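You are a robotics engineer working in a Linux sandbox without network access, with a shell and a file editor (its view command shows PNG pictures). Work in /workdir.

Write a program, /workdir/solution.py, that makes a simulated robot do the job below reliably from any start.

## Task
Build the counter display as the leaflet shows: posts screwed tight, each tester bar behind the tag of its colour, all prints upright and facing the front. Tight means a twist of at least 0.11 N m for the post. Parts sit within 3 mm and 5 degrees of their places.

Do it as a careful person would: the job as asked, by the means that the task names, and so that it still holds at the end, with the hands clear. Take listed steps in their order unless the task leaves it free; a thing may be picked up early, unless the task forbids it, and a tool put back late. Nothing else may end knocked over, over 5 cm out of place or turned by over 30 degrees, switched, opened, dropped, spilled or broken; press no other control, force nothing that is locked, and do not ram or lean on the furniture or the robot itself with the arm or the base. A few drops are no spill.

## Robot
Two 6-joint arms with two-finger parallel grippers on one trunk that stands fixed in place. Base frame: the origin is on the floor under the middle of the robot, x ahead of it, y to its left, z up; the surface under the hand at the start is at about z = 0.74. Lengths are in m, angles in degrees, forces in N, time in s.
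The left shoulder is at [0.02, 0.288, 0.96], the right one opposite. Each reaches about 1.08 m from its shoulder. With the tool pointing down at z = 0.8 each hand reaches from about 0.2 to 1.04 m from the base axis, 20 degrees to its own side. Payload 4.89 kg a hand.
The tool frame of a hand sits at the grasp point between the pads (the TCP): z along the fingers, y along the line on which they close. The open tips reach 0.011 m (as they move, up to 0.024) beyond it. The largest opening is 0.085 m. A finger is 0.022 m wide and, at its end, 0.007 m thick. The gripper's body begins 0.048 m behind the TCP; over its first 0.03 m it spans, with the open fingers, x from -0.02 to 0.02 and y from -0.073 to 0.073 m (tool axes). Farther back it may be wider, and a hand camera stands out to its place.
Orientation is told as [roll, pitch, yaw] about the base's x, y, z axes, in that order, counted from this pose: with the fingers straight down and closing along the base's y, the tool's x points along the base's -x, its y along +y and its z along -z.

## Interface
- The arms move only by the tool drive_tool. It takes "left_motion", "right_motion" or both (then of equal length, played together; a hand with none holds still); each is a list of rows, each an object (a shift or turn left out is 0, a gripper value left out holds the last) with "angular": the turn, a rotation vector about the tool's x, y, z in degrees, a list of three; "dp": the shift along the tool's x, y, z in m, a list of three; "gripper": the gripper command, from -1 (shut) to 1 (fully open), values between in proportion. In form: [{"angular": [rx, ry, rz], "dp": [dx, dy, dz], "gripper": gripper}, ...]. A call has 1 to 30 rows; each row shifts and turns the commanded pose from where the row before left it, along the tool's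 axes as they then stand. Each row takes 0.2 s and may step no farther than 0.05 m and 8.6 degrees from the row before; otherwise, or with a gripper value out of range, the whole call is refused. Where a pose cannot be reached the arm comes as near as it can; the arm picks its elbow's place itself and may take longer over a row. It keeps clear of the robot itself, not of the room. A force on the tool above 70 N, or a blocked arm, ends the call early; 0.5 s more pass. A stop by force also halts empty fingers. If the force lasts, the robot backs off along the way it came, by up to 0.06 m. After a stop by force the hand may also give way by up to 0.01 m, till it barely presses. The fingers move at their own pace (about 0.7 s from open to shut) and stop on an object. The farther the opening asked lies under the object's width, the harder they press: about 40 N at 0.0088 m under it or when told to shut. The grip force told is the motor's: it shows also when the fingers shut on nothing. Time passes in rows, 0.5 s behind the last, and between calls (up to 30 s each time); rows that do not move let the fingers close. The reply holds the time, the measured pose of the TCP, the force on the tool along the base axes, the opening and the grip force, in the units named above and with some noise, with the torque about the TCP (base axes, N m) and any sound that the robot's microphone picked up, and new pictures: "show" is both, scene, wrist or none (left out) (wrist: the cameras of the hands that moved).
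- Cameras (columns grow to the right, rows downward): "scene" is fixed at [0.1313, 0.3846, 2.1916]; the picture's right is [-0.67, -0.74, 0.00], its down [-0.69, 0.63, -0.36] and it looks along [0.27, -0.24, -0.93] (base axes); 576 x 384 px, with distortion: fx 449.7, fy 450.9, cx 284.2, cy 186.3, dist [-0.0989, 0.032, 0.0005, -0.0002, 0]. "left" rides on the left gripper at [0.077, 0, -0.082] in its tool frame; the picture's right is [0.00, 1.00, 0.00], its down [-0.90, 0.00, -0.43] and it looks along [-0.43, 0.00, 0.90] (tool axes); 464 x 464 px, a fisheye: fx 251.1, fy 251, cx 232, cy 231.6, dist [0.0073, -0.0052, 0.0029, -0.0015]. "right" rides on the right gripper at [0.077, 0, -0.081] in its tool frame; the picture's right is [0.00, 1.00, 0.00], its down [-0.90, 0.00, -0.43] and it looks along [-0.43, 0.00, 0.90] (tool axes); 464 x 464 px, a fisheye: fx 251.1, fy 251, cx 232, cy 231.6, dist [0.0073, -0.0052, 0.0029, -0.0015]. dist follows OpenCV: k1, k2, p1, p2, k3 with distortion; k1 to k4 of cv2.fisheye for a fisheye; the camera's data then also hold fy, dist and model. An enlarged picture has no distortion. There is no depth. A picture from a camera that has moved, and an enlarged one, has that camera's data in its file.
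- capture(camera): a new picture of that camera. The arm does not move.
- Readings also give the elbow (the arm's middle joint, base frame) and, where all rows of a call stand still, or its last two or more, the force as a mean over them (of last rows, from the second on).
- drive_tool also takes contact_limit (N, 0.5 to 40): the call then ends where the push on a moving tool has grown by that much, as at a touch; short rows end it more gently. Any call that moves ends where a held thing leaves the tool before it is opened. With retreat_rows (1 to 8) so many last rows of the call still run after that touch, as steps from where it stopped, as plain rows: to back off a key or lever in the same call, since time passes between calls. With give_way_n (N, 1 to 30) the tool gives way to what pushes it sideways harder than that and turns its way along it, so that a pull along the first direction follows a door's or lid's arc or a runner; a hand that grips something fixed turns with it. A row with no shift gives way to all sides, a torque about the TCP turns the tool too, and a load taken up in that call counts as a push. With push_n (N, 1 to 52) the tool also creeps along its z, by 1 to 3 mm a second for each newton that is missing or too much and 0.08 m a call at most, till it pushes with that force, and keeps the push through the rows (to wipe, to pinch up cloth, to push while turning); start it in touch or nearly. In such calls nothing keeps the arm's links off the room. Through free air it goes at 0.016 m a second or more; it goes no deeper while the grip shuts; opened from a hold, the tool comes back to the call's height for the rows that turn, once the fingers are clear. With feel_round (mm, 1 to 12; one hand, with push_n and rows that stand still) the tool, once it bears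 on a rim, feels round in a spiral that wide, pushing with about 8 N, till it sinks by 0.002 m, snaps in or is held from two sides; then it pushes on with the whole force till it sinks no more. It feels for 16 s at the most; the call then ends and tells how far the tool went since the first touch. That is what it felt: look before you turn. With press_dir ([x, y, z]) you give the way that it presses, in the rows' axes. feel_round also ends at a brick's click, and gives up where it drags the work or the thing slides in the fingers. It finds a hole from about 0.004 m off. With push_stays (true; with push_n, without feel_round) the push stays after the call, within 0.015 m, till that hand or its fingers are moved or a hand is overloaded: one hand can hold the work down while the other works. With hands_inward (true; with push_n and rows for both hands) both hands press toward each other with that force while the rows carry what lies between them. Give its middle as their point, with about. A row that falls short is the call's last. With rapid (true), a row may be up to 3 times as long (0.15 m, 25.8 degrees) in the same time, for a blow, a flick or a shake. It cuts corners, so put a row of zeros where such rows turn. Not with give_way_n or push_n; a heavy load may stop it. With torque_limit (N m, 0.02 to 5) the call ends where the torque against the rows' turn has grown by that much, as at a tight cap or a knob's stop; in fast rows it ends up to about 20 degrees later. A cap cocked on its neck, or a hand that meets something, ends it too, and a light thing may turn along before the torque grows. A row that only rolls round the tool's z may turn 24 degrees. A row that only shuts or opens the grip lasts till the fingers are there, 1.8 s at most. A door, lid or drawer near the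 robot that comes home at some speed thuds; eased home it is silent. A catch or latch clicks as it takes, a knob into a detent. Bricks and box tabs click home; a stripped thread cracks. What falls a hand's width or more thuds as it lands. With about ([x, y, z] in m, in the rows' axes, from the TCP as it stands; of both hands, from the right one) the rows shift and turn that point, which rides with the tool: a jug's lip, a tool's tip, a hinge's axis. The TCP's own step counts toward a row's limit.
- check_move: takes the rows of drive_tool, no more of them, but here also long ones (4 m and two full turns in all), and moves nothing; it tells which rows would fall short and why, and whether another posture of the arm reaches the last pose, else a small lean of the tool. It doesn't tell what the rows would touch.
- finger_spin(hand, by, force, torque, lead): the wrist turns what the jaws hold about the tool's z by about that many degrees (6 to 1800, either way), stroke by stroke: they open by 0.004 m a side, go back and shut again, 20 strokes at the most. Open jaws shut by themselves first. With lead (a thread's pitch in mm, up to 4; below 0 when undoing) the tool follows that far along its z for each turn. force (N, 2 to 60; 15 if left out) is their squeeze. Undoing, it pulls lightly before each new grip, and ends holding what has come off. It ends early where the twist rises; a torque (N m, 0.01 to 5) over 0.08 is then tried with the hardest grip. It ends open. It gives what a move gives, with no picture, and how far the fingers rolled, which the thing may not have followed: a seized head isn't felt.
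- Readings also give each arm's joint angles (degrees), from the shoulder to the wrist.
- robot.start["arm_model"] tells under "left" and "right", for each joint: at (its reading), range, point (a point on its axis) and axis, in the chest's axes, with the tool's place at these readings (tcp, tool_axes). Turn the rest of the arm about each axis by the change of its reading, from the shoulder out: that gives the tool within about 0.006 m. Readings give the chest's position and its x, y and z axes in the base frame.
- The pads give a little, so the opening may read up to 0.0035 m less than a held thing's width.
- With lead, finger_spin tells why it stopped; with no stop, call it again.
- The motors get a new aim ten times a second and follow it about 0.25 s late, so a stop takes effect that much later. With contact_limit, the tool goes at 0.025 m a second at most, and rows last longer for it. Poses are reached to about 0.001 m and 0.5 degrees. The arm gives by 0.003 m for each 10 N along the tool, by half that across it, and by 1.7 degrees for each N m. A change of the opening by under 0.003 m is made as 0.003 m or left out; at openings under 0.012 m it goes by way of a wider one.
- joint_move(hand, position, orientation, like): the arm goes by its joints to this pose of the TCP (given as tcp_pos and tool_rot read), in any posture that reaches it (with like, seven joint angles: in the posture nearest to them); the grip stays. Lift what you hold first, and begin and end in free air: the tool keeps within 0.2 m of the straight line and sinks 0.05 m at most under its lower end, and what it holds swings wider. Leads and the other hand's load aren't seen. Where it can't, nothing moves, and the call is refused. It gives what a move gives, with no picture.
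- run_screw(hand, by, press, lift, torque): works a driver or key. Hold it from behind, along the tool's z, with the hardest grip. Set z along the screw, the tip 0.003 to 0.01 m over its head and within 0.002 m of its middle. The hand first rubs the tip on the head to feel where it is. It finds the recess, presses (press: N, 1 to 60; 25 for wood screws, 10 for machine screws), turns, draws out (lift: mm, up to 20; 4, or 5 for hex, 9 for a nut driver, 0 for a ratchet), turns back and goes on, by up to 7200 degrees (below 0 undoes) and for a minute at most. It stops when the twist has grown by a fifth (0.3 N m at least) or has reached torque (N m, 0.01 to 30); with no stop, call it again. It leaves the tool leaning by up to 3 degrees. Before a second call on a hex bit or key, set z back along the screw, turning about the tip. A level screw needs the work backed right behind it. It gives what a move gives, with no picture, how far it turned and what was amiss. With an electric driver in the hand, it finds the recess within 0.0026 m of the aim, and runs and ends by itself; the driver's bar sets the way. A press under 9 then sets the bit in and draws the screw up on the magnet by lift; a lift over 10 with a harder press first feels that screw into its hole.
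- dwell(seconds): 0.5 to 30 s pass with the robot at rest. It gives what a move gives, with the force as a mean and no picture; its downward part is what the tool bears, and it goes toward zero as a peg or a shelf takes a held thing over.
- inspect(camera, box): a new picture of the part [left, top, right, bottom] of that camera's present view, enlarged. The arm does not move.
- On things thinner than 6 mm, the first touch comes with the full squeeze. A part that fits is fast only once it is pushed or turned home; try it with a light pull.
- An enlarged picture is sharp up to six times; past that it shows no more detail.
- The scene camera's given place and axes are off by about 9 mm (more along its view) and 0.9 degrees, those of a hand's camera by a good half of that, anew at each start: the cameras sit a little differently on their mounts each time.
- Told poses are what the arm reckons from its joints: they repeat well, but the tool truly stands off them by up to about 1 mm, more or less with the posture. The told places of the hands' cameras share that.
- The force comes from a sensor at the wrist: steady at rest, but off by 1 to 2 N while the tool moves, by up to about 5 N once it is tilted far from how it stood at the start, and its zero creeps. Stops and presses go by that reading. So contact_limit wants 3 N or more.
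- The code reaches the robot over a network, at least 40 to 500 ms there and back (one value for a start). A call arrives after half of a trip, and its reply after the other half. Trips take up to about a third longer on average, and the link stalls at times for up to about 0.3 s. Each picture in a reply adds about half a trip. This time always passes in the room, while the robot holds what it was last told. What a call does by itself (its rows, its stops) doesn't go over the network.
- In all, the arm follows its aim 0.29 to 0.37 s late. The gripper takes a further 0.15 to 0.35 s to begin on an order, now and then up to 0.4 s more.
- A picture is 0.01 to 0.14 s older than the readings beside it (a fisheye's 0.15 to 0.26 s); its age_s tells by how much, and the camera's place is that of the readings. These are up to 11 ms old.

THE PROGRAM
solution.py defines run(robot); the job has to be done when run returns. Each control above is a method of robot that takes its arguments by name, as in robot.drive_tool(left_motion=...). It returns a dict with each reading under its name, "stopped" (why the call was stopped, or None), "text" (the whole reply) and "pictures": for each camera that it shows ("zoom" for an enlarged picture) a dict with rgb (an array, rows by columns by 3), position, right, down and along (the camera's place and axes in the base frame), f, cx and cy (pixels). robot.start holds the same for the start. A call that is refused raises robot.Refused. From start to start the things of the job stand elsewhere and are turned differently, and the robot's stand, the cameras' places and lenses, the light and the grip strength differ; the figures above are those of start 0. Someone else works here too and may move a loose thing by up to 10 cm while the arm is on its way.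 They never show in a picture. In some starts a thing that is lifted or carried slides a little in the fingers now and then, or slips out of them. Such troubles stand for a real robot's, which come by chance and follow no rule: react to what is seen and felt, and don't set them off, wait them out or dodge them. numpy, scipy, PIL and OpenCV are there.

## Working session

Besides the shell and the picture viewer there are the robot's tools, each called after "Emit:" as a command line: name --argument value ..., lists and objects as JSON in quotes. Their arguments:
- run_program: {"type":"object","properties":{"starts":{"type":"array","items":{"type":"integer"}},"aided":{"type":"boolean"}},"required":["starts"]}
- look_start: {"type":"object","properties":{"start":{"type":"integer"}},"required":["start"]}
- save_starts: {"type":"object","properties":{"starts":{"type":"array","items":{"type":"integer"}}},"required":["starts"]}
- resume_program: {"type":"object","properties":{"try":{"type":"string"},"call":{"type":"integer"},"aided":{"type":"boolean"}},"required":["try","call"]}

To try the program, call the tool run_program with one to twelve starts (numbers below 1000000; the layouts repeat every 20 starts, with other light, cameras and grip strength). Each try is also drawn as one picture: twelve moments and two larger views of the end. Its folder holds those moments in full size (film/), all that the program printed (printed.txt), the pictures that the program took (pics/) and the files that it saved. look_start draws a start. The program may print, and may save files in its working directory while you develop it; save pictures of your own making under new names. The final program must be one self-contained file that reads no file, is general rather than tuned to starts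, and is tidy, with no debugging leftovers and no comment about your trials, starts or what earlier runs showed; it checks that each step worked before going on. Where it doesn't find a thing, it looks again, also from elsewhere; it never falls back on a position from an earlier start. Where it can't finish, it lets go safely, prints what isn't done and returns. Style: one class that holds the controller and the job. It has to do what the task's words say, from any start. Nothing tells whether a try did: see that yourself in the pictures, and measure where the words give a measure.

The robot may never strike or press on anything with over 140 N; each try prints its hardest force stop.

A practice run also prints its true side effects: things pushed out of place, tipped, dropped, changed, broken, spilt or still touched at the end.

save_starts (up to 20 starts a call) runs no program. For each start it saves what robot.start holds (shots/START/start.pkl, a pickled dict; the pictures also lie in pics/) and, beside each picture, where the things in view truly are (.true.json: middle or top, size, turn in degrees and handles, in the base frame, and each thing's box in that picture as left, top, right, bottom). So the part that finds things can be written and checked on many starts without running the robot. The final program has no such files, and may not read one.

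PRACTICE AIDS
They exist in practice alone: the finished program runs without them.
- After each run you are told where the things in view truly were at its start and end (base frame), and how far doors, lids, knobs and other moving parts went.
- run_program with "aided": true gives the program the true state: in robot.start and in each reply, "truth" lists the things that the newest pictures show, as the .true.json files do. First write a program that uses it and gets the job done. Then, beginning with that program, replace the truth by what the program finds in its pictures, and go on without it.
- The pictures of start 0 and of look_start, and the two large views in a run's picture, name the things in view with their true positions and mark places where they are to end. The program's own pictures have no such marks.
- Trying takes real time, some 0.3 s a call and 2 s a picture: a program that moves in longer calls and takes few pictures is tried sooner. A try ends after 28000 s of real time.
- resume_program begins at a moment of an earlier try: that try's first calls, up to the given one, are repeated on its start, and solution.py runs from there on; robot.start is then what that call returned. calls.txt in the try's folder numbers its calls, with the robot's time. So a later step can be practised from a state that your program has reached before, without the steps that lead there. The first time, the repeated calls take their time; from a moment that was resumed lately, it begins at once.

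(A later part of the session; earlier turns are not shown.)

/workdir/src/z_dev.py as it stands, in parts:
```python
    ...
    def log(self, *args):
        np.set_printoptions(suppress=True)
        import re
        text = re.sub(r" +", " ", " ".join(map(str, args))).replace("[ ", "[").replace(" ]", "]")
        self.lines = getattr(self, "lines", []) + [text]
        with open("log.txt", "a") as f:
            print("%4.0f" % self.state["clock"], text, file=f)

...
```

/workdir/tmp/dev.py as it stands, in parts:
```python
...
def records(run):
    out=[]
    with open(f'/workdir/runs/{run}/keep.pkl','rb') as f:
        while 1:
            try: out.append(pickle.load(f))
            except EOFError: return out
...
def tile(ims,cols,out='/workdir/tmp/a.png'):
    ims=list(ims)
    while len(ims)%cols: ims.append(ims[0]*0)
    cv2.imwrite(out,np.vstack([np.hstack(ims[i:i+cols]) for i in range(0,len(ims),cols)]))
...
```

```bash
cd /workdir; cat src/b_motion.py
```

```text
class DisplayBuilder:
    """Looks, plans and drives both arms to build the display. A failed step raises RuntimeError."""

    def __init__(self, robot):
        self.robot = robot
        self.robot = Spy(robot)  #DEV
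        self.state = robot.start
        self.failures = (RuntimeError, ValueError, robot.Refused)
        self.random = np.random.default_rng(0)
        self.shapes = {kind: make_shape(**spec) for kind, spec in SHAPES.items()}
        self.grasps = {kind: make_grasps(self.shapes[kind], ways) for kind, ways in GRASPS.items()}
        self.skew = {hand: np.eye(4) for hand in SIDE}
        self.mount = {hand: np.eye(4) for hand in SIDE}
        self.aim = {hand: self.tool(hand) for hand in SIDE}
        self.held = {hand: None for hand in SIDE}
        self.table = 0.74
        self.base = self.thing("base")
        self.things = [self.base] + [self.thing(kind, colour) for kind, colour, _, _ in LEAFLET]
        self.built = self.thing("base")
        self.built.members = [self.base]
        for part, (_, _, carrier, place) in zip(self.things[1:], LEAFLET):
            part.carrier, part.seat = self.things[carrier], frame(np.multiply(place, MM))
        self.room = [boxes_of([(-1, 0.135, -1, 1, 0, 2)], 1)]
        self.unseen, self.racks = [], []
        self.wall, self.shaken = 0.6, False
        self.wood, self.first_view = {}, {}
        for hand in SIDE:
            self.view_of(hand, robot.start["pictures"][hand])

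    def thing(self, kind, colour=None):
        """What is known of one thing.

        pose is where it is, hold where it sits in the tool and seat where it belongs on its carrier.
        lost: its pose isn't to be trusted. askew: it may lie any way. before: overviews taken before
        it was touched. odds: the evidence for each of its flips. tried, drags and doubts: the grasps,
        drags and poses tried so far. members: the things that count as one with it.
        """
        return Record(kind=kind, colour=colour, name=f"{colour} {kind}" if colour else kind,
                      shape=self.shapes[kind], pose=None, hold=None, grasp=None, hand=None, carrier=None, seat=None,
                      placed=False, lost=True, askew=False, before=None, odds=np.zeros(4), drags=0, tried=[], doubts=[],
                      members=[])

    # ------------------------------------------------------------------ driving

    def tool(self, hand):
        """The tool's pose as read, brought in line with the place of its camera in the last picture."""
        turn = Rotation.from_euler("xyz", self.state[hand + "_tool_rot"], degrees=True).as_rotvec()
        return frame(self.state[hand + "_tcp_pos"], turn) @ DOWN @ self.skew[hand]

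    def width(self, hand):
        return self.state[hand + "_grip_width"]

    def offset(self, hand, pose):
        """How far the tool is from this pose, a degree counting as 2.5 mm."""
        shift, turn = map(np.linalg.norm, difference(self.tool(hand), pose))
        return max(shift, 2.5 * MM * turn / DEG)

    def drive(self, hand, *poses, step=0.04, **limits):
        """Moves the tool straight through these poses; tells whether it got there."""
        stations = [self.aim[hand]]
        for pose in poses:
            shift, turn = map(np.linalg.norm, difference(stations[-1], pose))
            count = int(max(shift / step, turn / (7 * DEG))) + 1
            stations.extend(between(stations[-1], pose, np.arange(1, count + 1) / count))
        steps = inverse(np.array(stations[:-1])) @ np.array(stations[1:])
        turns = Rotation.from_matrix(steps[:, :3, :3]).as_rotvec(degrees=True)
        rows = [{"dp": s[:3, 3].tolist(), "angular": t.tolist()} for s, t in zip(steps, turns)]
        rows += [] if limits else [{"dp": [0, 0, 0]}] * 2
        for first in range(0, len(rows), 30):
            self.state = self.robot.drive_tool(**{hand + "_motion": rows[first:first + 30]}, **limits)
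            if self.state["stopped"]:
                break
        arrived = not self.state["stopped"] and self.offset(hand, poses[-1]) < 0.01
        if not arrived and not (limits and "changed by as much" in (self.state["stopped"] or "")): self.log("  !stop", hand, (self.state["stopped"] or "")[:60], *[v.round(3) for v in difference(self.tool(hand), poses[-1])], self.state[hand + "_tcp_pos"], self.state[hand + "_tool_rot"])  #DEV
        reached = poses[-1] if arrived else min(stations, key=lambda pose: self.offset(hand, pose))
        self.aim[hand] = between(reached, self.tool(hand), 0.3 if self.offset(hand, reached) < 0.003 else 1)
        self.check_hold(hand)
        return arrived

    def grip(self, hand, width):
        command = float(np.clip(width / 0.0425 - 1, -1, 1))
        self.state = self.robot.drive_tool(**{hand + "_motion": [{"gripper": command}]})

    def holder(self, part):
        return next((hand for hand in SIDE if self.held[hand] is part), None)

    def firm(self, hand, grasp):
        """Whether the jaws press on something as wide as this grasp."""
        return abs(self.width(hand) - grasp.width) < 0.0035 and self.state[hand + "_finger_force"] > 5

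    def check_hold(self, hand):
        """Keeps track of the part in this hand, and raises if it has left the fingers."""
        part = self.held[hand]
        if part:
            part.pose = self.tool(hand) @ part.hold
            if not self.firm(hand, part.grasp):
                self.grip(hand, 0)
            if self.width(hand) < 0.003:
                self.held[hand], part.lost = None, True
                self.shaken |= np.linalg.norm((self.middle(part) - self.base.pose[:3, 3])[:2]) < 0.22
                raise RuntimeError(f"the {part.name} has left the fingers")

    # ------------------------------------------------------------------ planning

    def arm(self, hand, tools):
        """For tool poses: which the arm reaches, its last joint's angle, and the middles of the balls of GIRTHS."""
        side, hub, along = SIDE[hand], HUB[hand], tools[:, :3, 2]
        wrist = tools[:, :3, 3] - 0.242 * along
        offset = wrist - hub
        span = np.hypot(offset[:, 0], offset[:, 1])
        heading = np.arctan2(offset[:, 1], offset[:, 0]) + side * np.arcsin(0.1333 / np.maximum(span, 0.14))
        lateral = np.stack([-np.sin(heading), np.cos(heading), 0 * heading], 1)
        link = np.cross(along, lateral)
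        middle = wrist - 0.1 * unit(link)
        outer = middle + side * 0.1333 * lateral
        roll = np.arctan2((link * tools[:, :3, 1]).sum(1), -(link * tools[:, :3, 0]).sum(1))
        reach = np.linalg.norm(outer - hub, axis=1)
        good = ((reach > 0.25) & (reach < 0.805) & (span > 0.25) & (np.abs(roll) < 165 * DEG)
                & (np.linalg.norm(link, axis=1) > 0.45) & (unit(link)[:, 2] > -0.6) & (along[:, 2] < 0.1)
                & (outer[:, 1] + np.abs(lateral) @ (0.06, 0.055, 0) + 0.01 < self.wall))
        line, bend = unit(outer - hub), np.arccos(np.minimum(reach / 0.817, 1))[:, None]
        forearm = np.sin(bend) * np.cross(line, lateral) - np.cos(bend) * line
        over_table = [np.maximum(outer + length * forearm, (0.25, -1, 0)) for length in (0.07, 0.14, 0.21)]
        return good, roll, np.stack([wrist, middle, outer, (wrist + middle) / 2, (middle + outer) / 2, *over_table], 1)

    def placed_boxes(self, things):
        return [(t.pose @ t.shape.boxes[0], t.shape.boxes[1]) for t in things if not t.lost]

    def obstacles(self, *ignored):
        """Boxes of the room and of all things that are neither in a hand nor named here."""
        skipped = [id(t) for t in (*ignored, *self.held.values())]
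        things = self.placed_boxes([t for t in self.things if id(t) not in skipped])
        return joined([below(self.table)] + self.room + self.racks + self.unseen + things)

    def clearance(self, hand, tools, width, obstacles, load=None):
        """Least gap of the hand, its wrist and its load to the obstacles; -1 where out of reach."""
        good, _, housings = self.arm(hand, tools)
        poses, half = joined([gripper_boxes(width)] + ([load] if load else []))
        gaps = np.full(len(tools), -1.0)
        gaps[good] = np.minimum(box_gaps(tools[good, None] @ poses, half, *obstacles).min(1),
                                (point_gaps(housings[good], *obstacles) - GIRTHS).min(1))
        return gaps

    def other_arm(self, hand, parked=False):
        """Boxes of the other hand and of its wrist, where they are or where they will be parked."""
        other = frame(PARKING[OTHER[hand]]) @ DOWN if parked else self.tool(OTHER[hand])
        poses, half = gripper_boxes(self.width(OTHER[hand]))
        return [(other @ poses, half), (frame(self.arm(OTHER[hand], other[None])[2][0]), np.outer(GIRTHS, np.ones(3)))]

    def surroundings(self, hand):
        """All obstacles to this hand, the other arm and what that holds included."""
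        part = None if self.held[hand] else self.held[OTHER[hand]]
        return joined([self.obstacles()] + self.other_arm(hand) + self.placed_boxes([part] if part else []))

    def route(self, hand, start, goal, width, obstacles, load=None):
        """Waypoints that rise, cross well clear of the obstacles and come down on the goal, or None."""
        obstacles = joined([obstacles, below(self.table + 0.02)])
        nudges = np.linspace(0, 1, 300)[:, None] * self.random.normal(size=(2, 300, 3))
        start, end = (nearby[self.arm(hand, nearby)[0].argmax()]
                      for nearby in np.array([[start], [goal]]) @ frame(0.01 * nudges[0], 3 * DEG * nudges[1]))

        def withdrawn(pose, way, margin):
            farthest = max(0.01, 1.22 - pose[2, 3]) if way[2] == 1 else 0.15
            poses = frame(np.arange(0, farthest, 0.03)[:, None] * way) @ pose
            gaps = self.clearance(hand, poses, width, obstacles, load)
            free = np.logical_and.accumulate(gaps[1:] > min(gaps[0], 0) - MM)
            return list(poses[np.append(True, free) & (gaps > margin)])

        def crossing(a, b, bulge, twist=0 * Z):
            rolls = self.arm(hand, np.array([a, b]))[1]
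            a, b = np.array([a, b]) @ frame(turn=-rolls[:, None] * Z)
            shift, turn = map(norm, difference(a, b))
            count = (shift + norm(bulge)) / 0.02 + (turn + np.ptp(rolls) + 2 * norm(twist)) / (5 * DEG)
            shares = np.linspace(0, 1, int(count) + 2)[:, None]
            poses = between(a, b, shares[:, 0]) @ frame(turn=(rolls[0] + shares * (rolls[1] - rolls[0])) * Z)
            return frame(np.sin(np.pi * shares) * bulge) @ poses @ frame(turn=np.sin(np.pi * shares) * twist)

        def length(way):
            a, b, bulge = way[:3]
            return a[2, 3] + b[2, 3] + norm(a[:3, 3] - b[:3, 3]) + 1.5 * norm(bulge)

        def plain(margin):
            bulges = [up * Z - near * X for up in (0, 0.06, 0.12) for near in (0, 0.1, 0.2)]
            return itertools.product(withdrawn(start, Z, margin), withdrawn(end, Z, margin), bulges)

        def swerving(margin):
            ends = [withdrawn(pose, Z, margin) + withdrawn(pose, -pose[:3, 2], margin) for pose in (start, end)]
            swerves = [self.random.normal(0, spread, (120, 3)) for spread in (0.08, 0.3)]
            return zip(*[self.random.choice(poses, 120) for poses in ends], *swerves) if all(ends) else []

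        for ways, margin in itertools.product((plain, swerving), (0.025, 0.015, 0.006)):
            for way in sorted(ways(margin), key=length)[:300]:
                poses = crossing(*way)
                if all(self.clearance(hand, poses[::step], width, obstacles, load).min() > margin for step in (5, 1)):
                    if ways is swerving: self.log("  !swerve", hand, margin)  #DEV
                    return [poses[0], *poses[:-1:3], poses[-1], poses[-1], goal]
        return None

    def load(self, part, hold):
        return hold @ part.shape.boxes[0], part.shape.boxes[1]

    def move_clear(self, hand, distance, ways, margin):
        """Shifts the hand and its load in the direction that best keeps this margin, by choice the first."""
        part = self.held[hand]
        poses = frame(np.linspace(0, distance, 5)[1:, None, None] * ways) @ self.aim[hand]
        gaps = self.clearance(hand, poses.reshape(-1, 4, 4), self.width(hand), self.surroundings(hand),
                              part and self.load(part, part.hold))
        worth = np.minimum(gaps, margin).reshape(4, -1).mean(0) + 0.005 * ways @ ways[0]
        self.drive(hand, poses[-1, worth.argmax()], step=0.005, contact_limit=25)

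    def travel(self, hand, *goals):
        """Takes the hand, with what it holds, round all known obstacles to the first of these poses with a free way."""
        part = self.held[hand]
        for cramped in range(3):
            if cramped:
                self.log("  !cramped", hand)  #DEV
                self.move_clear(hand, 0.06, unit(np.vstack([Z, Z + ring(8), ring(8), ring(8) - Z])), 0.03)
            for goal in goals:
                way = self.route(hand, self.tool(hand), goal, self.width(hand), self.surroundings(hand),
                                 part and self.load(part, part.hold))
                if way:
                    if self.drive(hand, *way):
                        return
                    raise RuntimeError(f"the {hand} hand was stopped on its way")
        raise RuntimeError(f"no free way for the {hand} hand")

    def park(self, hand):
        """Takes the hand out of the other's way; one that holds something stays over the table."""
        spots = np.array([PARKING[hand]])
        if self.held[hand]:
            spots = spots * (0, 1, 1) + [(self.base.pose[0, 3] + x, 0, z) for x in (-0.05, 0.08) for z in (0, 0.08)]
        if np.linalg.norm(self.tool(hand)[:3, 3] - spots, axis=1).min() > 0.02:
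            self.travel(hand, *frame(spots) @ DOWN)
```

```bash
cd /workdir; ls runs | tail -12; ls runs/$(ls runs | tail -1); cat tmp/stats.py | head -40; for r in runs/03[358]* runs/042*; do echo $r; done
```

```text
038_start245
038_start248
038_start251
038_start252
038_start257
038_start258
039_start248
040_start248
041_start248
042_start261
042_start266
042_start274
calls.txt
film
film.png
keep.pkl
log.txt
pics
printed.txt
solution.py
import sys,re,glob,collections,numpy as np
D=collections.defaultdict(list)
for pat in sys.argv[1:]:
  for f in sorted(glob.glob(f'/workdir/runs/{pat}*/log.txt')):
    for l in open(f):
        m=re.match(r'\s*\d+\s+(search|closer|follow|hold|seated) ([a-z ]+) (-?\d\.\d\d)',l)
        if m: D[m[2],m[1]].append(float(m[3]))
for n in sorted({k[0] for k in D}):
    print('%-13s'%n,*['%s %s'%(w,'/'.join('%d'%(100*v) for v in np.percentile(D[n,w],[0,25,50,100]))) for w in ('search','closer','follow','hold','seated') if D.get((n,w))])
runs/033_start172
runs/033_start174
runs/033_start175
runs/033_start177
runs/033_start178
runs/033_start179
runs/033_start188
runs/033_start190
runs/035_start212
runs/035_start213
runs/035_start214
runs/035_start215
runs/035_start216
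runs/035_start217
runs/035_start218
runs/035_start219
runs/038_start240
runs/038_start243
runs/038_start245
runs/038_start248
runs/038_start251
runs/038_start252
runs/038_start257
runs/038_start258
runs/042_start261
runs/042_start266
runs/042_start274
```

```bash
cd /workdir; cat > tmp/t90.py <<'E'
import re,glob,collections,numpy as np
D=collections.defaultdict(list); P=collections.defaultdict(list)
for f in sorted(glob.glob('/workdir/runs/03[2358]*/log.txt')+glob.glob('/workdir/runs/042*/log.txt')):
    L=open(f).read().splitlines(); cur=None; last=None; seq=[]
    for i,l in enumerate(L):
        m=re.match(r'\s*\d+ == (.*)',l)
        if m: cur=m[1].split()[-1]
        m=re.match(r'\s*\d+\s+(peck \[.*?\]|push) \[(.*?)\]',l)
        if m: last=float(m[2].split()[2])
        m=re.match(r'\s*\d+\s+seated ([a-z ]+) (-?\d\.\d\d) (-?\d\.\d\d)',l)
        if m:
            seq.append((float(m[2]),float(m[3])))
            nxt=L[i+1] if i+1<len(L) else ''
            more=any('seated '+m[1] in x for x in L[i+1:i+2]) or ('seated '+m[1] in ' '.join(L[i+1:i+4]) and 'spin' not in ' '.join(L[i+1:i+4]) and 'follow' in nxt)
            if not more:
                D[m[1].split()[-1]].append((f[14:26],m[1],last,seq)); seq=[]
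for k,v in D.items():
    print(k,len(v),'miss pct',np.percentile([x[2] for x in v],[0,50,90,97,100]).round(1),'first home',np.percentile([x[3][0][0] for x in v],[0,5,50]).round(2),'lead',np.percentile([x[3][0][0]-x[3][0][1] for x in v],[0,5,50]).round(2))
    for x in v:
        if len(x[3])>1 or x[2]>2.3: print('   ',x)
E
python tmp/t90.py; grep -n "SEEN\b.*=\|MAYBE.*=" src/a_head.py
```

```text
cheek 70 miss pct [-0.2  0.8  1.3  1.6  1.9] first home [0.42 0.45 0.52] lead [0.14 0.16 0.23]
post 136 miss pct [-2.  -0.7 -0.3  0.1  0.5] first home [0.47 0.53 0.6 ] lead [0.   0.07 0.26]
    ('032_start166', 'post', -0.2, [(0.62, 0.62), (0.72, 0.65)])
    ('035_start218', 'post', -0.5, [(0.6, 0.6), (0.65, 0.61)])
    ('038_start258', 'post', -0.3, [(0.53, 0.52), (0.64, 0.0)])
shelf 73 miss pct [-3.7  0.2  0.6  1.   3.2] first home [0.   0.61 0.73] lead [-0.35  0.09  0.24]
    ('033_start172', 'shelf', 3.2, [(0.6, 0.42)])
    ('042_start261', 'shelf', -3.7, [(0.0, 0.35), (0.0, 0.29), (0.0, 0.36)])
    ('042_start261', 'shelf', -0.4, [(0.73, 0.64), (0.65, 0.4)])
    ('042_start266', 'shelf', -1.4, [(0.72, 0.63), (0.6, 0.5)])
    ('042_start274', 'shelf', -0.6, [(0.74, 0.63), (0.73, 0.48)])
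    ('042_start274', 'shelf', -2.2, [(0.75, 0.47), (0.73, 0.52)])
tag 150 miss pct [-3.3 -0.8 -0.4 -0.   0.7] first home [0.5  0.53 0.6 ] lead [0.08 0.14 0.24]
bar 134 miss pct [-1.9  0.   1.   1.5  3.2] first home [0.23 0.34 0.52] lead [-0.05  0.1   0.2 ]
    ('032_start160', 'oat bar', 1.1, [(0.32, 0.22), (0.31, 0.33), (0.51, 0.39)])
    ('032_start164', 'oat bar', -0.9, [(0.31, 0.19), (0.31, 0.34), (0.44, 0.25)])
    ('033_start177', 'oat bar', 0.0, [(0.3, 0.2), (0.38, 0.37)])
    ('035_start216', 'oat bar', 0.8, [(0.32, 0.22), (0.48, 0.39)])
    ('038_start240', 'oat bar', -0.2, [(0.31, 0.19), (0.47, 0.45)])
    ('042_start261', 'charcoal bar', 3.2, [(0.33, 0.38), (0.37, 0.38), (0.42, 0.33)])
    ('042_start274', 'mint bar', 3.1, [(0.23, 0.26), (0.34, 0.47), (0.52, 0.34)])
header 32 miss pct [-3.4 -0.8  0.4  0.6  1.3] first home [0.45 0.55 0.67] lead [-0.17 -0.03  0.13]
    ('032_start160', 'header', 1.3, [(0.45, 0.62), (0.5, 0.61), (0.51, 0.7)])
    ('033_start178', 'header', -0.6, [(0.51, 0.67), (0.58, 0.74), (0.54, 0.69)])
142:UNSEEN = [(-400, 400, -600, 600, 0, 110), (-400, 400, -600, -300, 0, 220)]
145:MAYBE, SEEN, FOUND, SURE = 0.23, 0.33, 0.44, 0.55
```

```bash
cd /workdir; grep -n "" runs/042_start261/log.txt | awk '/== charcoal bar/,/== oat bar/' | cut -c1-170 | tail -32; echo; grep -n "" runs/042_start274/log.txt | awk '/== mint bar/,/== rose bar/' | cut -c1-170 | tail -22
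```

```text
273:2361  peck [0. 0.] [-0.2 0.5 -0.9] [0.7, -0.4, -0.5]
274:2374  follow shelf 0.66 [0.3 -0.6 -0.3] [0. -0.1 -0.1] 
275:2374  seated charcoal bar 0.40 0.22 [-0.9 -3.1 3.6] [6.4 -0. 2.1] 
276:2374  print charcoal bar [-0.06 -0.78 0. -0.81]
277:2374  TROUBLE the charcoal bar doesn't sit in its place
278:2374  plan charcoal bar left cost 11.0 width 0.021 along [0. 0. 1.] [0. -0. -7.]
279:2384  follow charcoal bar 0.62 [-0.4 -0.3 -1.2] [-0.7 0.1 -0.] 
280:2391  shut left 0.0208 26.5 [-0.7, -0.1, 0.4]
281:2393  hold charcoal bar 0.43 [-0.1 0.3 -0.6] [-0.1 0.4 0.2] 
282:2400  hold charcoal bar 0.54 [0.2 1.1 1.4] [0.2 0.2 0.4] 
283:2416  shut right 0.0211 27.1 [2.1, 0.4, 0.4]
284:2420  !swerve left 0.025
285:2438  hold charcoal bar 0.24 [-0.3 2.1 0.6] [-0.4 0.4 0.4] 
286:2438  follow shelf 0.49 [0.7 -2.4 0.7] [0. -0. 0.1] 
287:2442  hold charcoal bar 0.25 [0. 1. -0.5] [-0.2 0.4 0.1] 
288:2442  follow shelf 0.48 [0.2 0.1 0.] [0. -0. -0.] 
289:2451  peck [0. 0.] [0.6 0. 7.2] [1.9, 1.2, 0.0]
290:2453  push [1.1 -0.1 3.4] [2.4, 2.2, 1.5]
291:2459  peck [-0.2 0.] [0.2 -0.1 3.6] [2.7, 2.5, 0.9]
292:2461  push [0.4 -0.1 3.6] [1.8, 2.1, 1.3]
293:2467  peck [-0.6 0.] [-0.3 -0.7 3.5] [1.9, 1.5, 1.5]
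294:2469  push [-0.5 -0.8 3.3] [1.2, 1.9, 0.8]
295:2475  peck [-0.4 1.2] [-0.2 0.3 3.3] [2.5, 2.2, 0.9]
296:2477  push [-0.2 0.4 3.2] [2.0, 1.8, 1.5]
297:2491  follow shelf 0.63 [0.2 0.9 -0.1] [-0.3 -0.2 -0.1] 
298:2491  seated charcoal bar 0.33 0.38 [0.4 1.2 5.5] [-6.1 0.1 -0.1] 
299:2497  follow shelf 0.69 [0.4 0.2 0.1] [-0. 0.1 0.] 
300:2497  seated charcoal bar 0.37 0.38 [-2.3 -0.9 12.6] [0.3 -0.6 0.3] 
301:2503  follow shelf 0.67 [0.5 0.2 -0.6] [-0.1 -0.2 0.1] 
302:2503  seated charcoal bar 0.42 0.33 [-1.7 -2.9 11.3] [-0.1 -0.2 -2.4] 
303:2503  print charcoal bar [0.81 -1.63 -0.87 -1.57]
304:2503 == oat bar

245:1989  DROP mint bar [583.5 116. 908.9] [0.3 0.2 0.4]
246:1992  TROUBLE dropped on purpose
247:2016  unmoved 360 1.0
248:2040  trace mint bar 0.60 5997 [583.2 115.4 823.1] [-0.7 0.2 -1.] 
249:2040  print mint bar [0.44 -1.06 -1.04 -0.72]
250:2040  plan mint bar left cost 0.5 width 0.021 along [0. -0. -1.] [0. 0. 72.]
251:2066  follow mint bar 0.54 [-0. 0.7 -0.] [0.5 0.1 0.4] 
252:2072  shut left 0.0213 29.1 [0.6, 1.3, 1.7]
253:2077  hold mint bar 0.30 [1.8 -3.2 -1.3] [-0.6 -0.2 0.1] 
254:2077  follow shelf 0.64 [-0.4 -0.4 0.2] [0.2 0.1 -0.] 
255:2081  hold mint bar 0.30 [0.1 -0. -0.5] [-0.1 -0.1 -0.] 
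256:2081  follow shelf 0.58 [-0.2 -0.3 -0.1] [0. -0. 0.] 
257:2088  peck [0. 0.] [-0.3 0.4 7.9] [0.3, 0.6, -0.1]
258:2090  push [0. 0.2 3.1] [0.3, 0.9, 2.1]
259:2101  follow shelf 0.60 [-1.2 0.5 -0.1] [-0.1 -0.1 0.1] 
260:2101  seated mint bar 0.23 0.26 [-0.4 2.8 10.8] [0. -0.1 0.] 
261:2107  follow shelf 0.62 [-0.7 0.7 -0.6] [-0.1 0. 0.1] 
262:2107  seated mint bar 0.34 0.47 [-0.1 -0.3 6.9] [6.3 -0.5 -0.3] 
263:2113  follow shelf 0.66 [-1.7 1. -0.4] [0. -0.1 0.1] 
264:2113  seated mint bar 0.52 0.34 [-1.4 6.2 4.1] [-5.8 -1.7 -2.1] 
265:2113  print mint bar [0.08 -1.97 -2.23 -1.59]
266:2113 == rose bar
```

```bash
cd /workdir; python tmp/stats.py 033 035 038 042; grep -n "def follow_hold" -A32 src/*.py | cut -d- -f3- | cut -c1-150; sed -n 140,152p src/a_head.py
```

```text
base          follow 40/59/63/75
charcoal bar  closer 45/45/45/45 follow 30/51/54/64 hold 24/44/48/62 seated 33/57/61/66
charcoal bar astray search 35/35/35/35
charcoal bar row search 34/43/46/54
charcoal bar stand search 36/36/36/36
charcoal tag  closer 28/30/31/32 follow 45/56/57/70 hold 39/49/54/68 seated 54/60/61/73
charcoal tag row search 28/35/37/47
cheek         closer 56/57/57/57 follow 51/56/56/63 hold 38/46/50/59 seated 42/48/51/74
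cheek stand   search 42/53/56/62
header        closer 51/62/64/77 follow 55/58/62/76 hold 28/44/50/70 seated 51/62/66/74
header astray search 51/56/60/82
mint bar      follow 48/56/61/74 hold 30/44/52/62 seated 23/50/51/55
mint bar stand search 61/64/67/72
mint tag      follow 35/79/82/87 hold 44/53/55/75 seated 56/62/65/79
mint tag stand search 51/55/56/64
oat bar       follow 40/48/50/63 hold 33/42/48/59 seated 30/39/42/52
oat bar row   search 43/48/50/67
oat tag       follow 40/72/76/82 hold 44/50/51/70 seated 51/53/57/69
oat tag row   search 44/49/51/63
post          follow 54/61/63/71 hold 52/59/60/71 seated 47/56/60/74
post stand    search 53/61/64/73
rose bar      closer 10/25/28/42 follow 45/60/66/74 hold 43/52/55/66 seated 51/56/56/61
rose bar astray search 0/7/13/49
rose bar row  search 7/10/10/15
rose bar stand search 6/29/61/70
rose tag      follow 47/76/79/87 hold 36/49/53/78 seated 50/53/55/69
rose tag stand search 51/54/55/71
shelf         follow 37/60/64/77 hold 37/67/69/76 seated 0/70/73/83
shelf stand   search 63/72/74/80
src/e_find.py:153:    def follow_hold(self, part, views):
        """Updates how the part sits between the pads; tells whether the pictures show it there."""
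        tool = views[-1].tool
        near = np.array([1.5 * MM, 0.8 * MM, 1.5 * MM, 0.4 * DEG, 1.5 * DEG, 0.4 * DEG])
        sinks = [sink * MM for sink in (3, 6, 9, 13, 17, 21, 25, 29) if sink * MM < 0.2 * part.shape.size]
        pose, score = self.refine(part, tool @ part.hold, self.sights(views, part), tool @ frame(0.015 * Z),
                                  near, near * (2, 1, 2, 1, 4, 1), sinks)
        self.log("  hold %s %.2f" % (part.name, score), self.change(part, part.pose, pose), self.error(part, pose))  #DEV
        if score > MAYBE:
            part.pose, part.hold = pose, inverse(tool) @ pose
        return score > MAYBE

# Spaces that the hands also keep out of until the parts in them have been found.
UNSEEN = [(-400, 400, -600, 600, 0, 110), (-400, 400, -600, -300, 0, 220)]

# Scores of a fit: worth a closer look, enough to follow a known part, to accept a find, beyond doubt.
MAYBE, SEEN, FOUND, SURE = 0.23, 0.33, 0.44, 0.55

# How far before a part the hand stops to look, and the size of the cells in which a fallen part is traced.
STANDOFF, CELL = 0.07, 0.004


#DEV{
class Spy:
```

```bash
cd /workdir; grep -E "hold [a-z ]+ 0\.([012][0-9]|3[0-5])" -A4 runs/03[2358]*/log.txt runs/042*/log.txt | grep -E "hold|peck|push|TROUBLE" | cut -c6-18,27-140 | head -70
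```

```text
032_start164/ 882  hold mint tag 0.35 [0. 0.2 0.2] [0.5 0. -0.2] | err [0.2 0.8 2.9] y-89.0 t3
032_start164/ 890  peck [0. 0.] [-0.1 0.6 -1.3] [0.2, -0.1, 1.1]
032_start164/1337  hold header 0.33 [0.6 -0.1 1.] [-0.2 0. 0.3] | err [-0.2 0.4 2.5] y-90.0 t0
032_start164/1340  hold header 0.36 [0.5 0.2 -0.8] [-0.1 -0.4 0.1] | err [0.5 0.3 1.9] y-90.0 t0
032_start164/1350  peck [0. 0.] [0.2 0.5 -1.5] [-0.6, 1.0, 1.1]
033_start174/1423  hold header 0.33 [0.6 -2.1 0.4] [-0. 0.3 0.3] 
033_start174/1433  peck [0. 0.] [-0.5 -0.9 0.1] [0.4, 0.2, 1.5]
035_start214/1443  hold header 0.29 [0.4 -2. -0.6] [-0.6 0. 0.3] 
035_start214/1454  peck [0. 0.] [-0.4 -0. 0.1] [-0.6, 0.0, -0.4]
042_start261/2438  hold charcoal bar 0.24 [-0.3 2.1 0.6] [-0.4 0.4 0.4] 
042_start261/2442  hold charcoal bar 0.25 [0. 1. -0.5] [-0.2 0.4 0.1] 
042_start261/2451  peck [0. 0.] [0.6 0. 7.2] [1.9, 1.2, 0.0]
042_start261/2453  push [1.1 -0.1 3.4] [2.4, 2.2, 1.5]
042_start261/2459  peck [-0.2 0.] [0.2 -0.1 3.6] [2.7, 2.5, 0.9]
042_start266/2455  hold oat bar 0.33 [-1.2 -0.8 1.1] [-0.1 -0.2 0.1] 
042_start266/2492  hold oat bar 0.54 [0.9 1.5 1.1] [-0.5 -0.1 -0.2] 
042_start274/2077  hold mint bar 0.30 [1.8 -3.2 -1.3] [-0.6 -0.2 0.1] 
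042_start274/2081  hold mint bar 0.30 [0.1 -0. -0.5] [-0.1 -0.1 -0.] 
042_start274/2088  peck [0. 0.] [-0.3 0.4 7.9] [0.3, 0.6, -0.1]
042_start274/2090  push [0. 0.2 3.1] [0.3, 0.9, 2.1]
042_start274/2746  hold charcoal bar 0.31 [-0.4 -1. -0.2] [-0.9 0.3 0.1] 
042_start274/2755  peck [0. 0.] [-0.6 -0.1 -1.4] [0.2, 1.0, 1.5]
```

```bash
cd /workdir; cat tmp/t79.py; for s in 240 245 257; do awk '/== header/,0' runs/038_start$s/log.txt | cut -c1-150; done
```

```text
from dev import *
run,a,c=sys.argv[1],float(sys.argv[2]),float(sys.argv[3])
R=records(run); ims=[]
for r in R:
    if a<=r['clock']<=c and (len(sys.argv)<5 or r['name'] in sys.argv[4]):
        print(r['name'],r['clock'],len(r['views']))
        for v in r['views']:
            im=v['picture']['rgb'][::-1,::-1,::-1]; im=np.clip(im*(190/np.percentile(im,97)),0,255).astype(np.uint8); ims.append(cv2.resize(im,(400,400)))
tile(ims[:8],4)
1451 == header
1467  plan header right cost 0.0 width 0.006 along [0. -0. -1.] [0. 0. 86.]
1473  follow header 0.60 [-0.2 -0.6 0.5] [0.1 0.2 -0.] 
1479  shut right 0.0059 30.8 [1.1, 0.5, 0.5]
1486  hold header 0.38 [0.2 -0. -1.1] [0.1 -0.1 0.1] 
1486  follow base 0.49 [-0.4 -0.9 0.7] [0. -0.2 0.2] 
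1498  peck [0. 0.] [0.3 0.2 -0.9] [0.8, 1.1, 0.7]
1508  follow base 0.49 [-0.1 -0.3 0.1] [-0.1 -0. 0.1] 
1508  seated header 0.61 0.53 [1. -0.2 -0.6] [0.2 0.4 179.6] 
1447 == header
1466  plan header right cost 1.6 width 0.006 along [0. 0.5 -0.87] [0. -8. 84.]
1479  follow header 0.58 [0.2 -0.5 -0.1] [-0. -0.1 -0.] 
1486  shut right 0.006 27.9 [-1.2, -0.8, 0.3]
1494  hold header 0.56 [0. 0.1 -0.1] [-0. -0. 0.2] 
1494  follow base 0.40 [-1.2 -0.6 1.6] [-0. -0.3 0.1] 
1505  peck [0. 0.] [-0.3 0.5 -1.2] [-0.8, -0.8, 0.9]
1519  follow base 0.54 [-2.2 1.1 -0.7] [-0.1 0.5 -0.1] 
1519  seated header 0.66 0.53 [0.2 -0.7 0.2] [-1.5 -0.3 -179.7] 
1418 == header
1440  plan header right cost 1.2 width 0.006 along [0. 0.5 -0.87] [0. -8. 84.]
1450  follow header 0.56 [-0.4 -0.5 -0.3] [-0.1 -0.2 0.1] 
1456  shut right 0.0059 39.6 [-1.7, 1.4, 0.0]
1463  hold header 0.55 [1. 0.1 -0.4] [0. 0.1 0.2] 
1463  follow base 0.41 [-0.5 -0.9 1.3] [0. -0. 0.2] 
1474  peck [0. 0.] [-0.7 0.1 -0.6] [0.2, 1.1, 0.7]
1487  follow base 0.54 [-1.3 0.2 -0.3] [-0.1 -0.1 -0.1] 
1487  seated header 0.66 0.54 [-0.4 -0.2 -0.8] [-0.1 -0. -179.7] 
```

```bash
cd /workdir; cat > tmp/t91.py <<'E'
from dev import *
ims=[]
for run,t in (('038_start240',1486),('038_start245',1494),('038_start257',1463)):
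  for r in records(run):
    if abs(r['clock']-t)<2 and r['name']=='hover':
        print(run,len(r['views']),[v['hand'] for v in r['views']], r['views'][0]['tool'].round(2))
        for v in r['views'][:2]:
            im=v['picture']['rgb'][::-1,::-1,::-1]; im=np.clip(im*(190/np.percentile(im,97)),0,255).astype(np.uint8); ims.append(cv2.resize(im,(400,400)))
tile(ims[:6],3)
E
cd tmp; python t91.py
```

```text
038_start240 2 ['right', 'right'] [[-0.01 -1.   -0.01  0.63]
 [-1.    0.01  0.    0.03]
 [-0.    0.01 -1.    1.07]
 [ 0.    0.    0.    1.  ]]
038_start245 2 ['right', 'right'] [[-0.01 -1.   -0.    0.78]
 [-0.87  0.    0.5  -0.03]
 [-0.5   0.   -0.87  1.07]
 [ 0.    0.    0.    1.  ]]
038_start257 2 ['right', 'right'] [[-0.01 -1.   -0.01  0.73]
 [-0.86  0.    0.5   0.12]
 [-0.5   0.01 -0.86  1.06]
 [ 0.    0.    0.    1.  ]]
```

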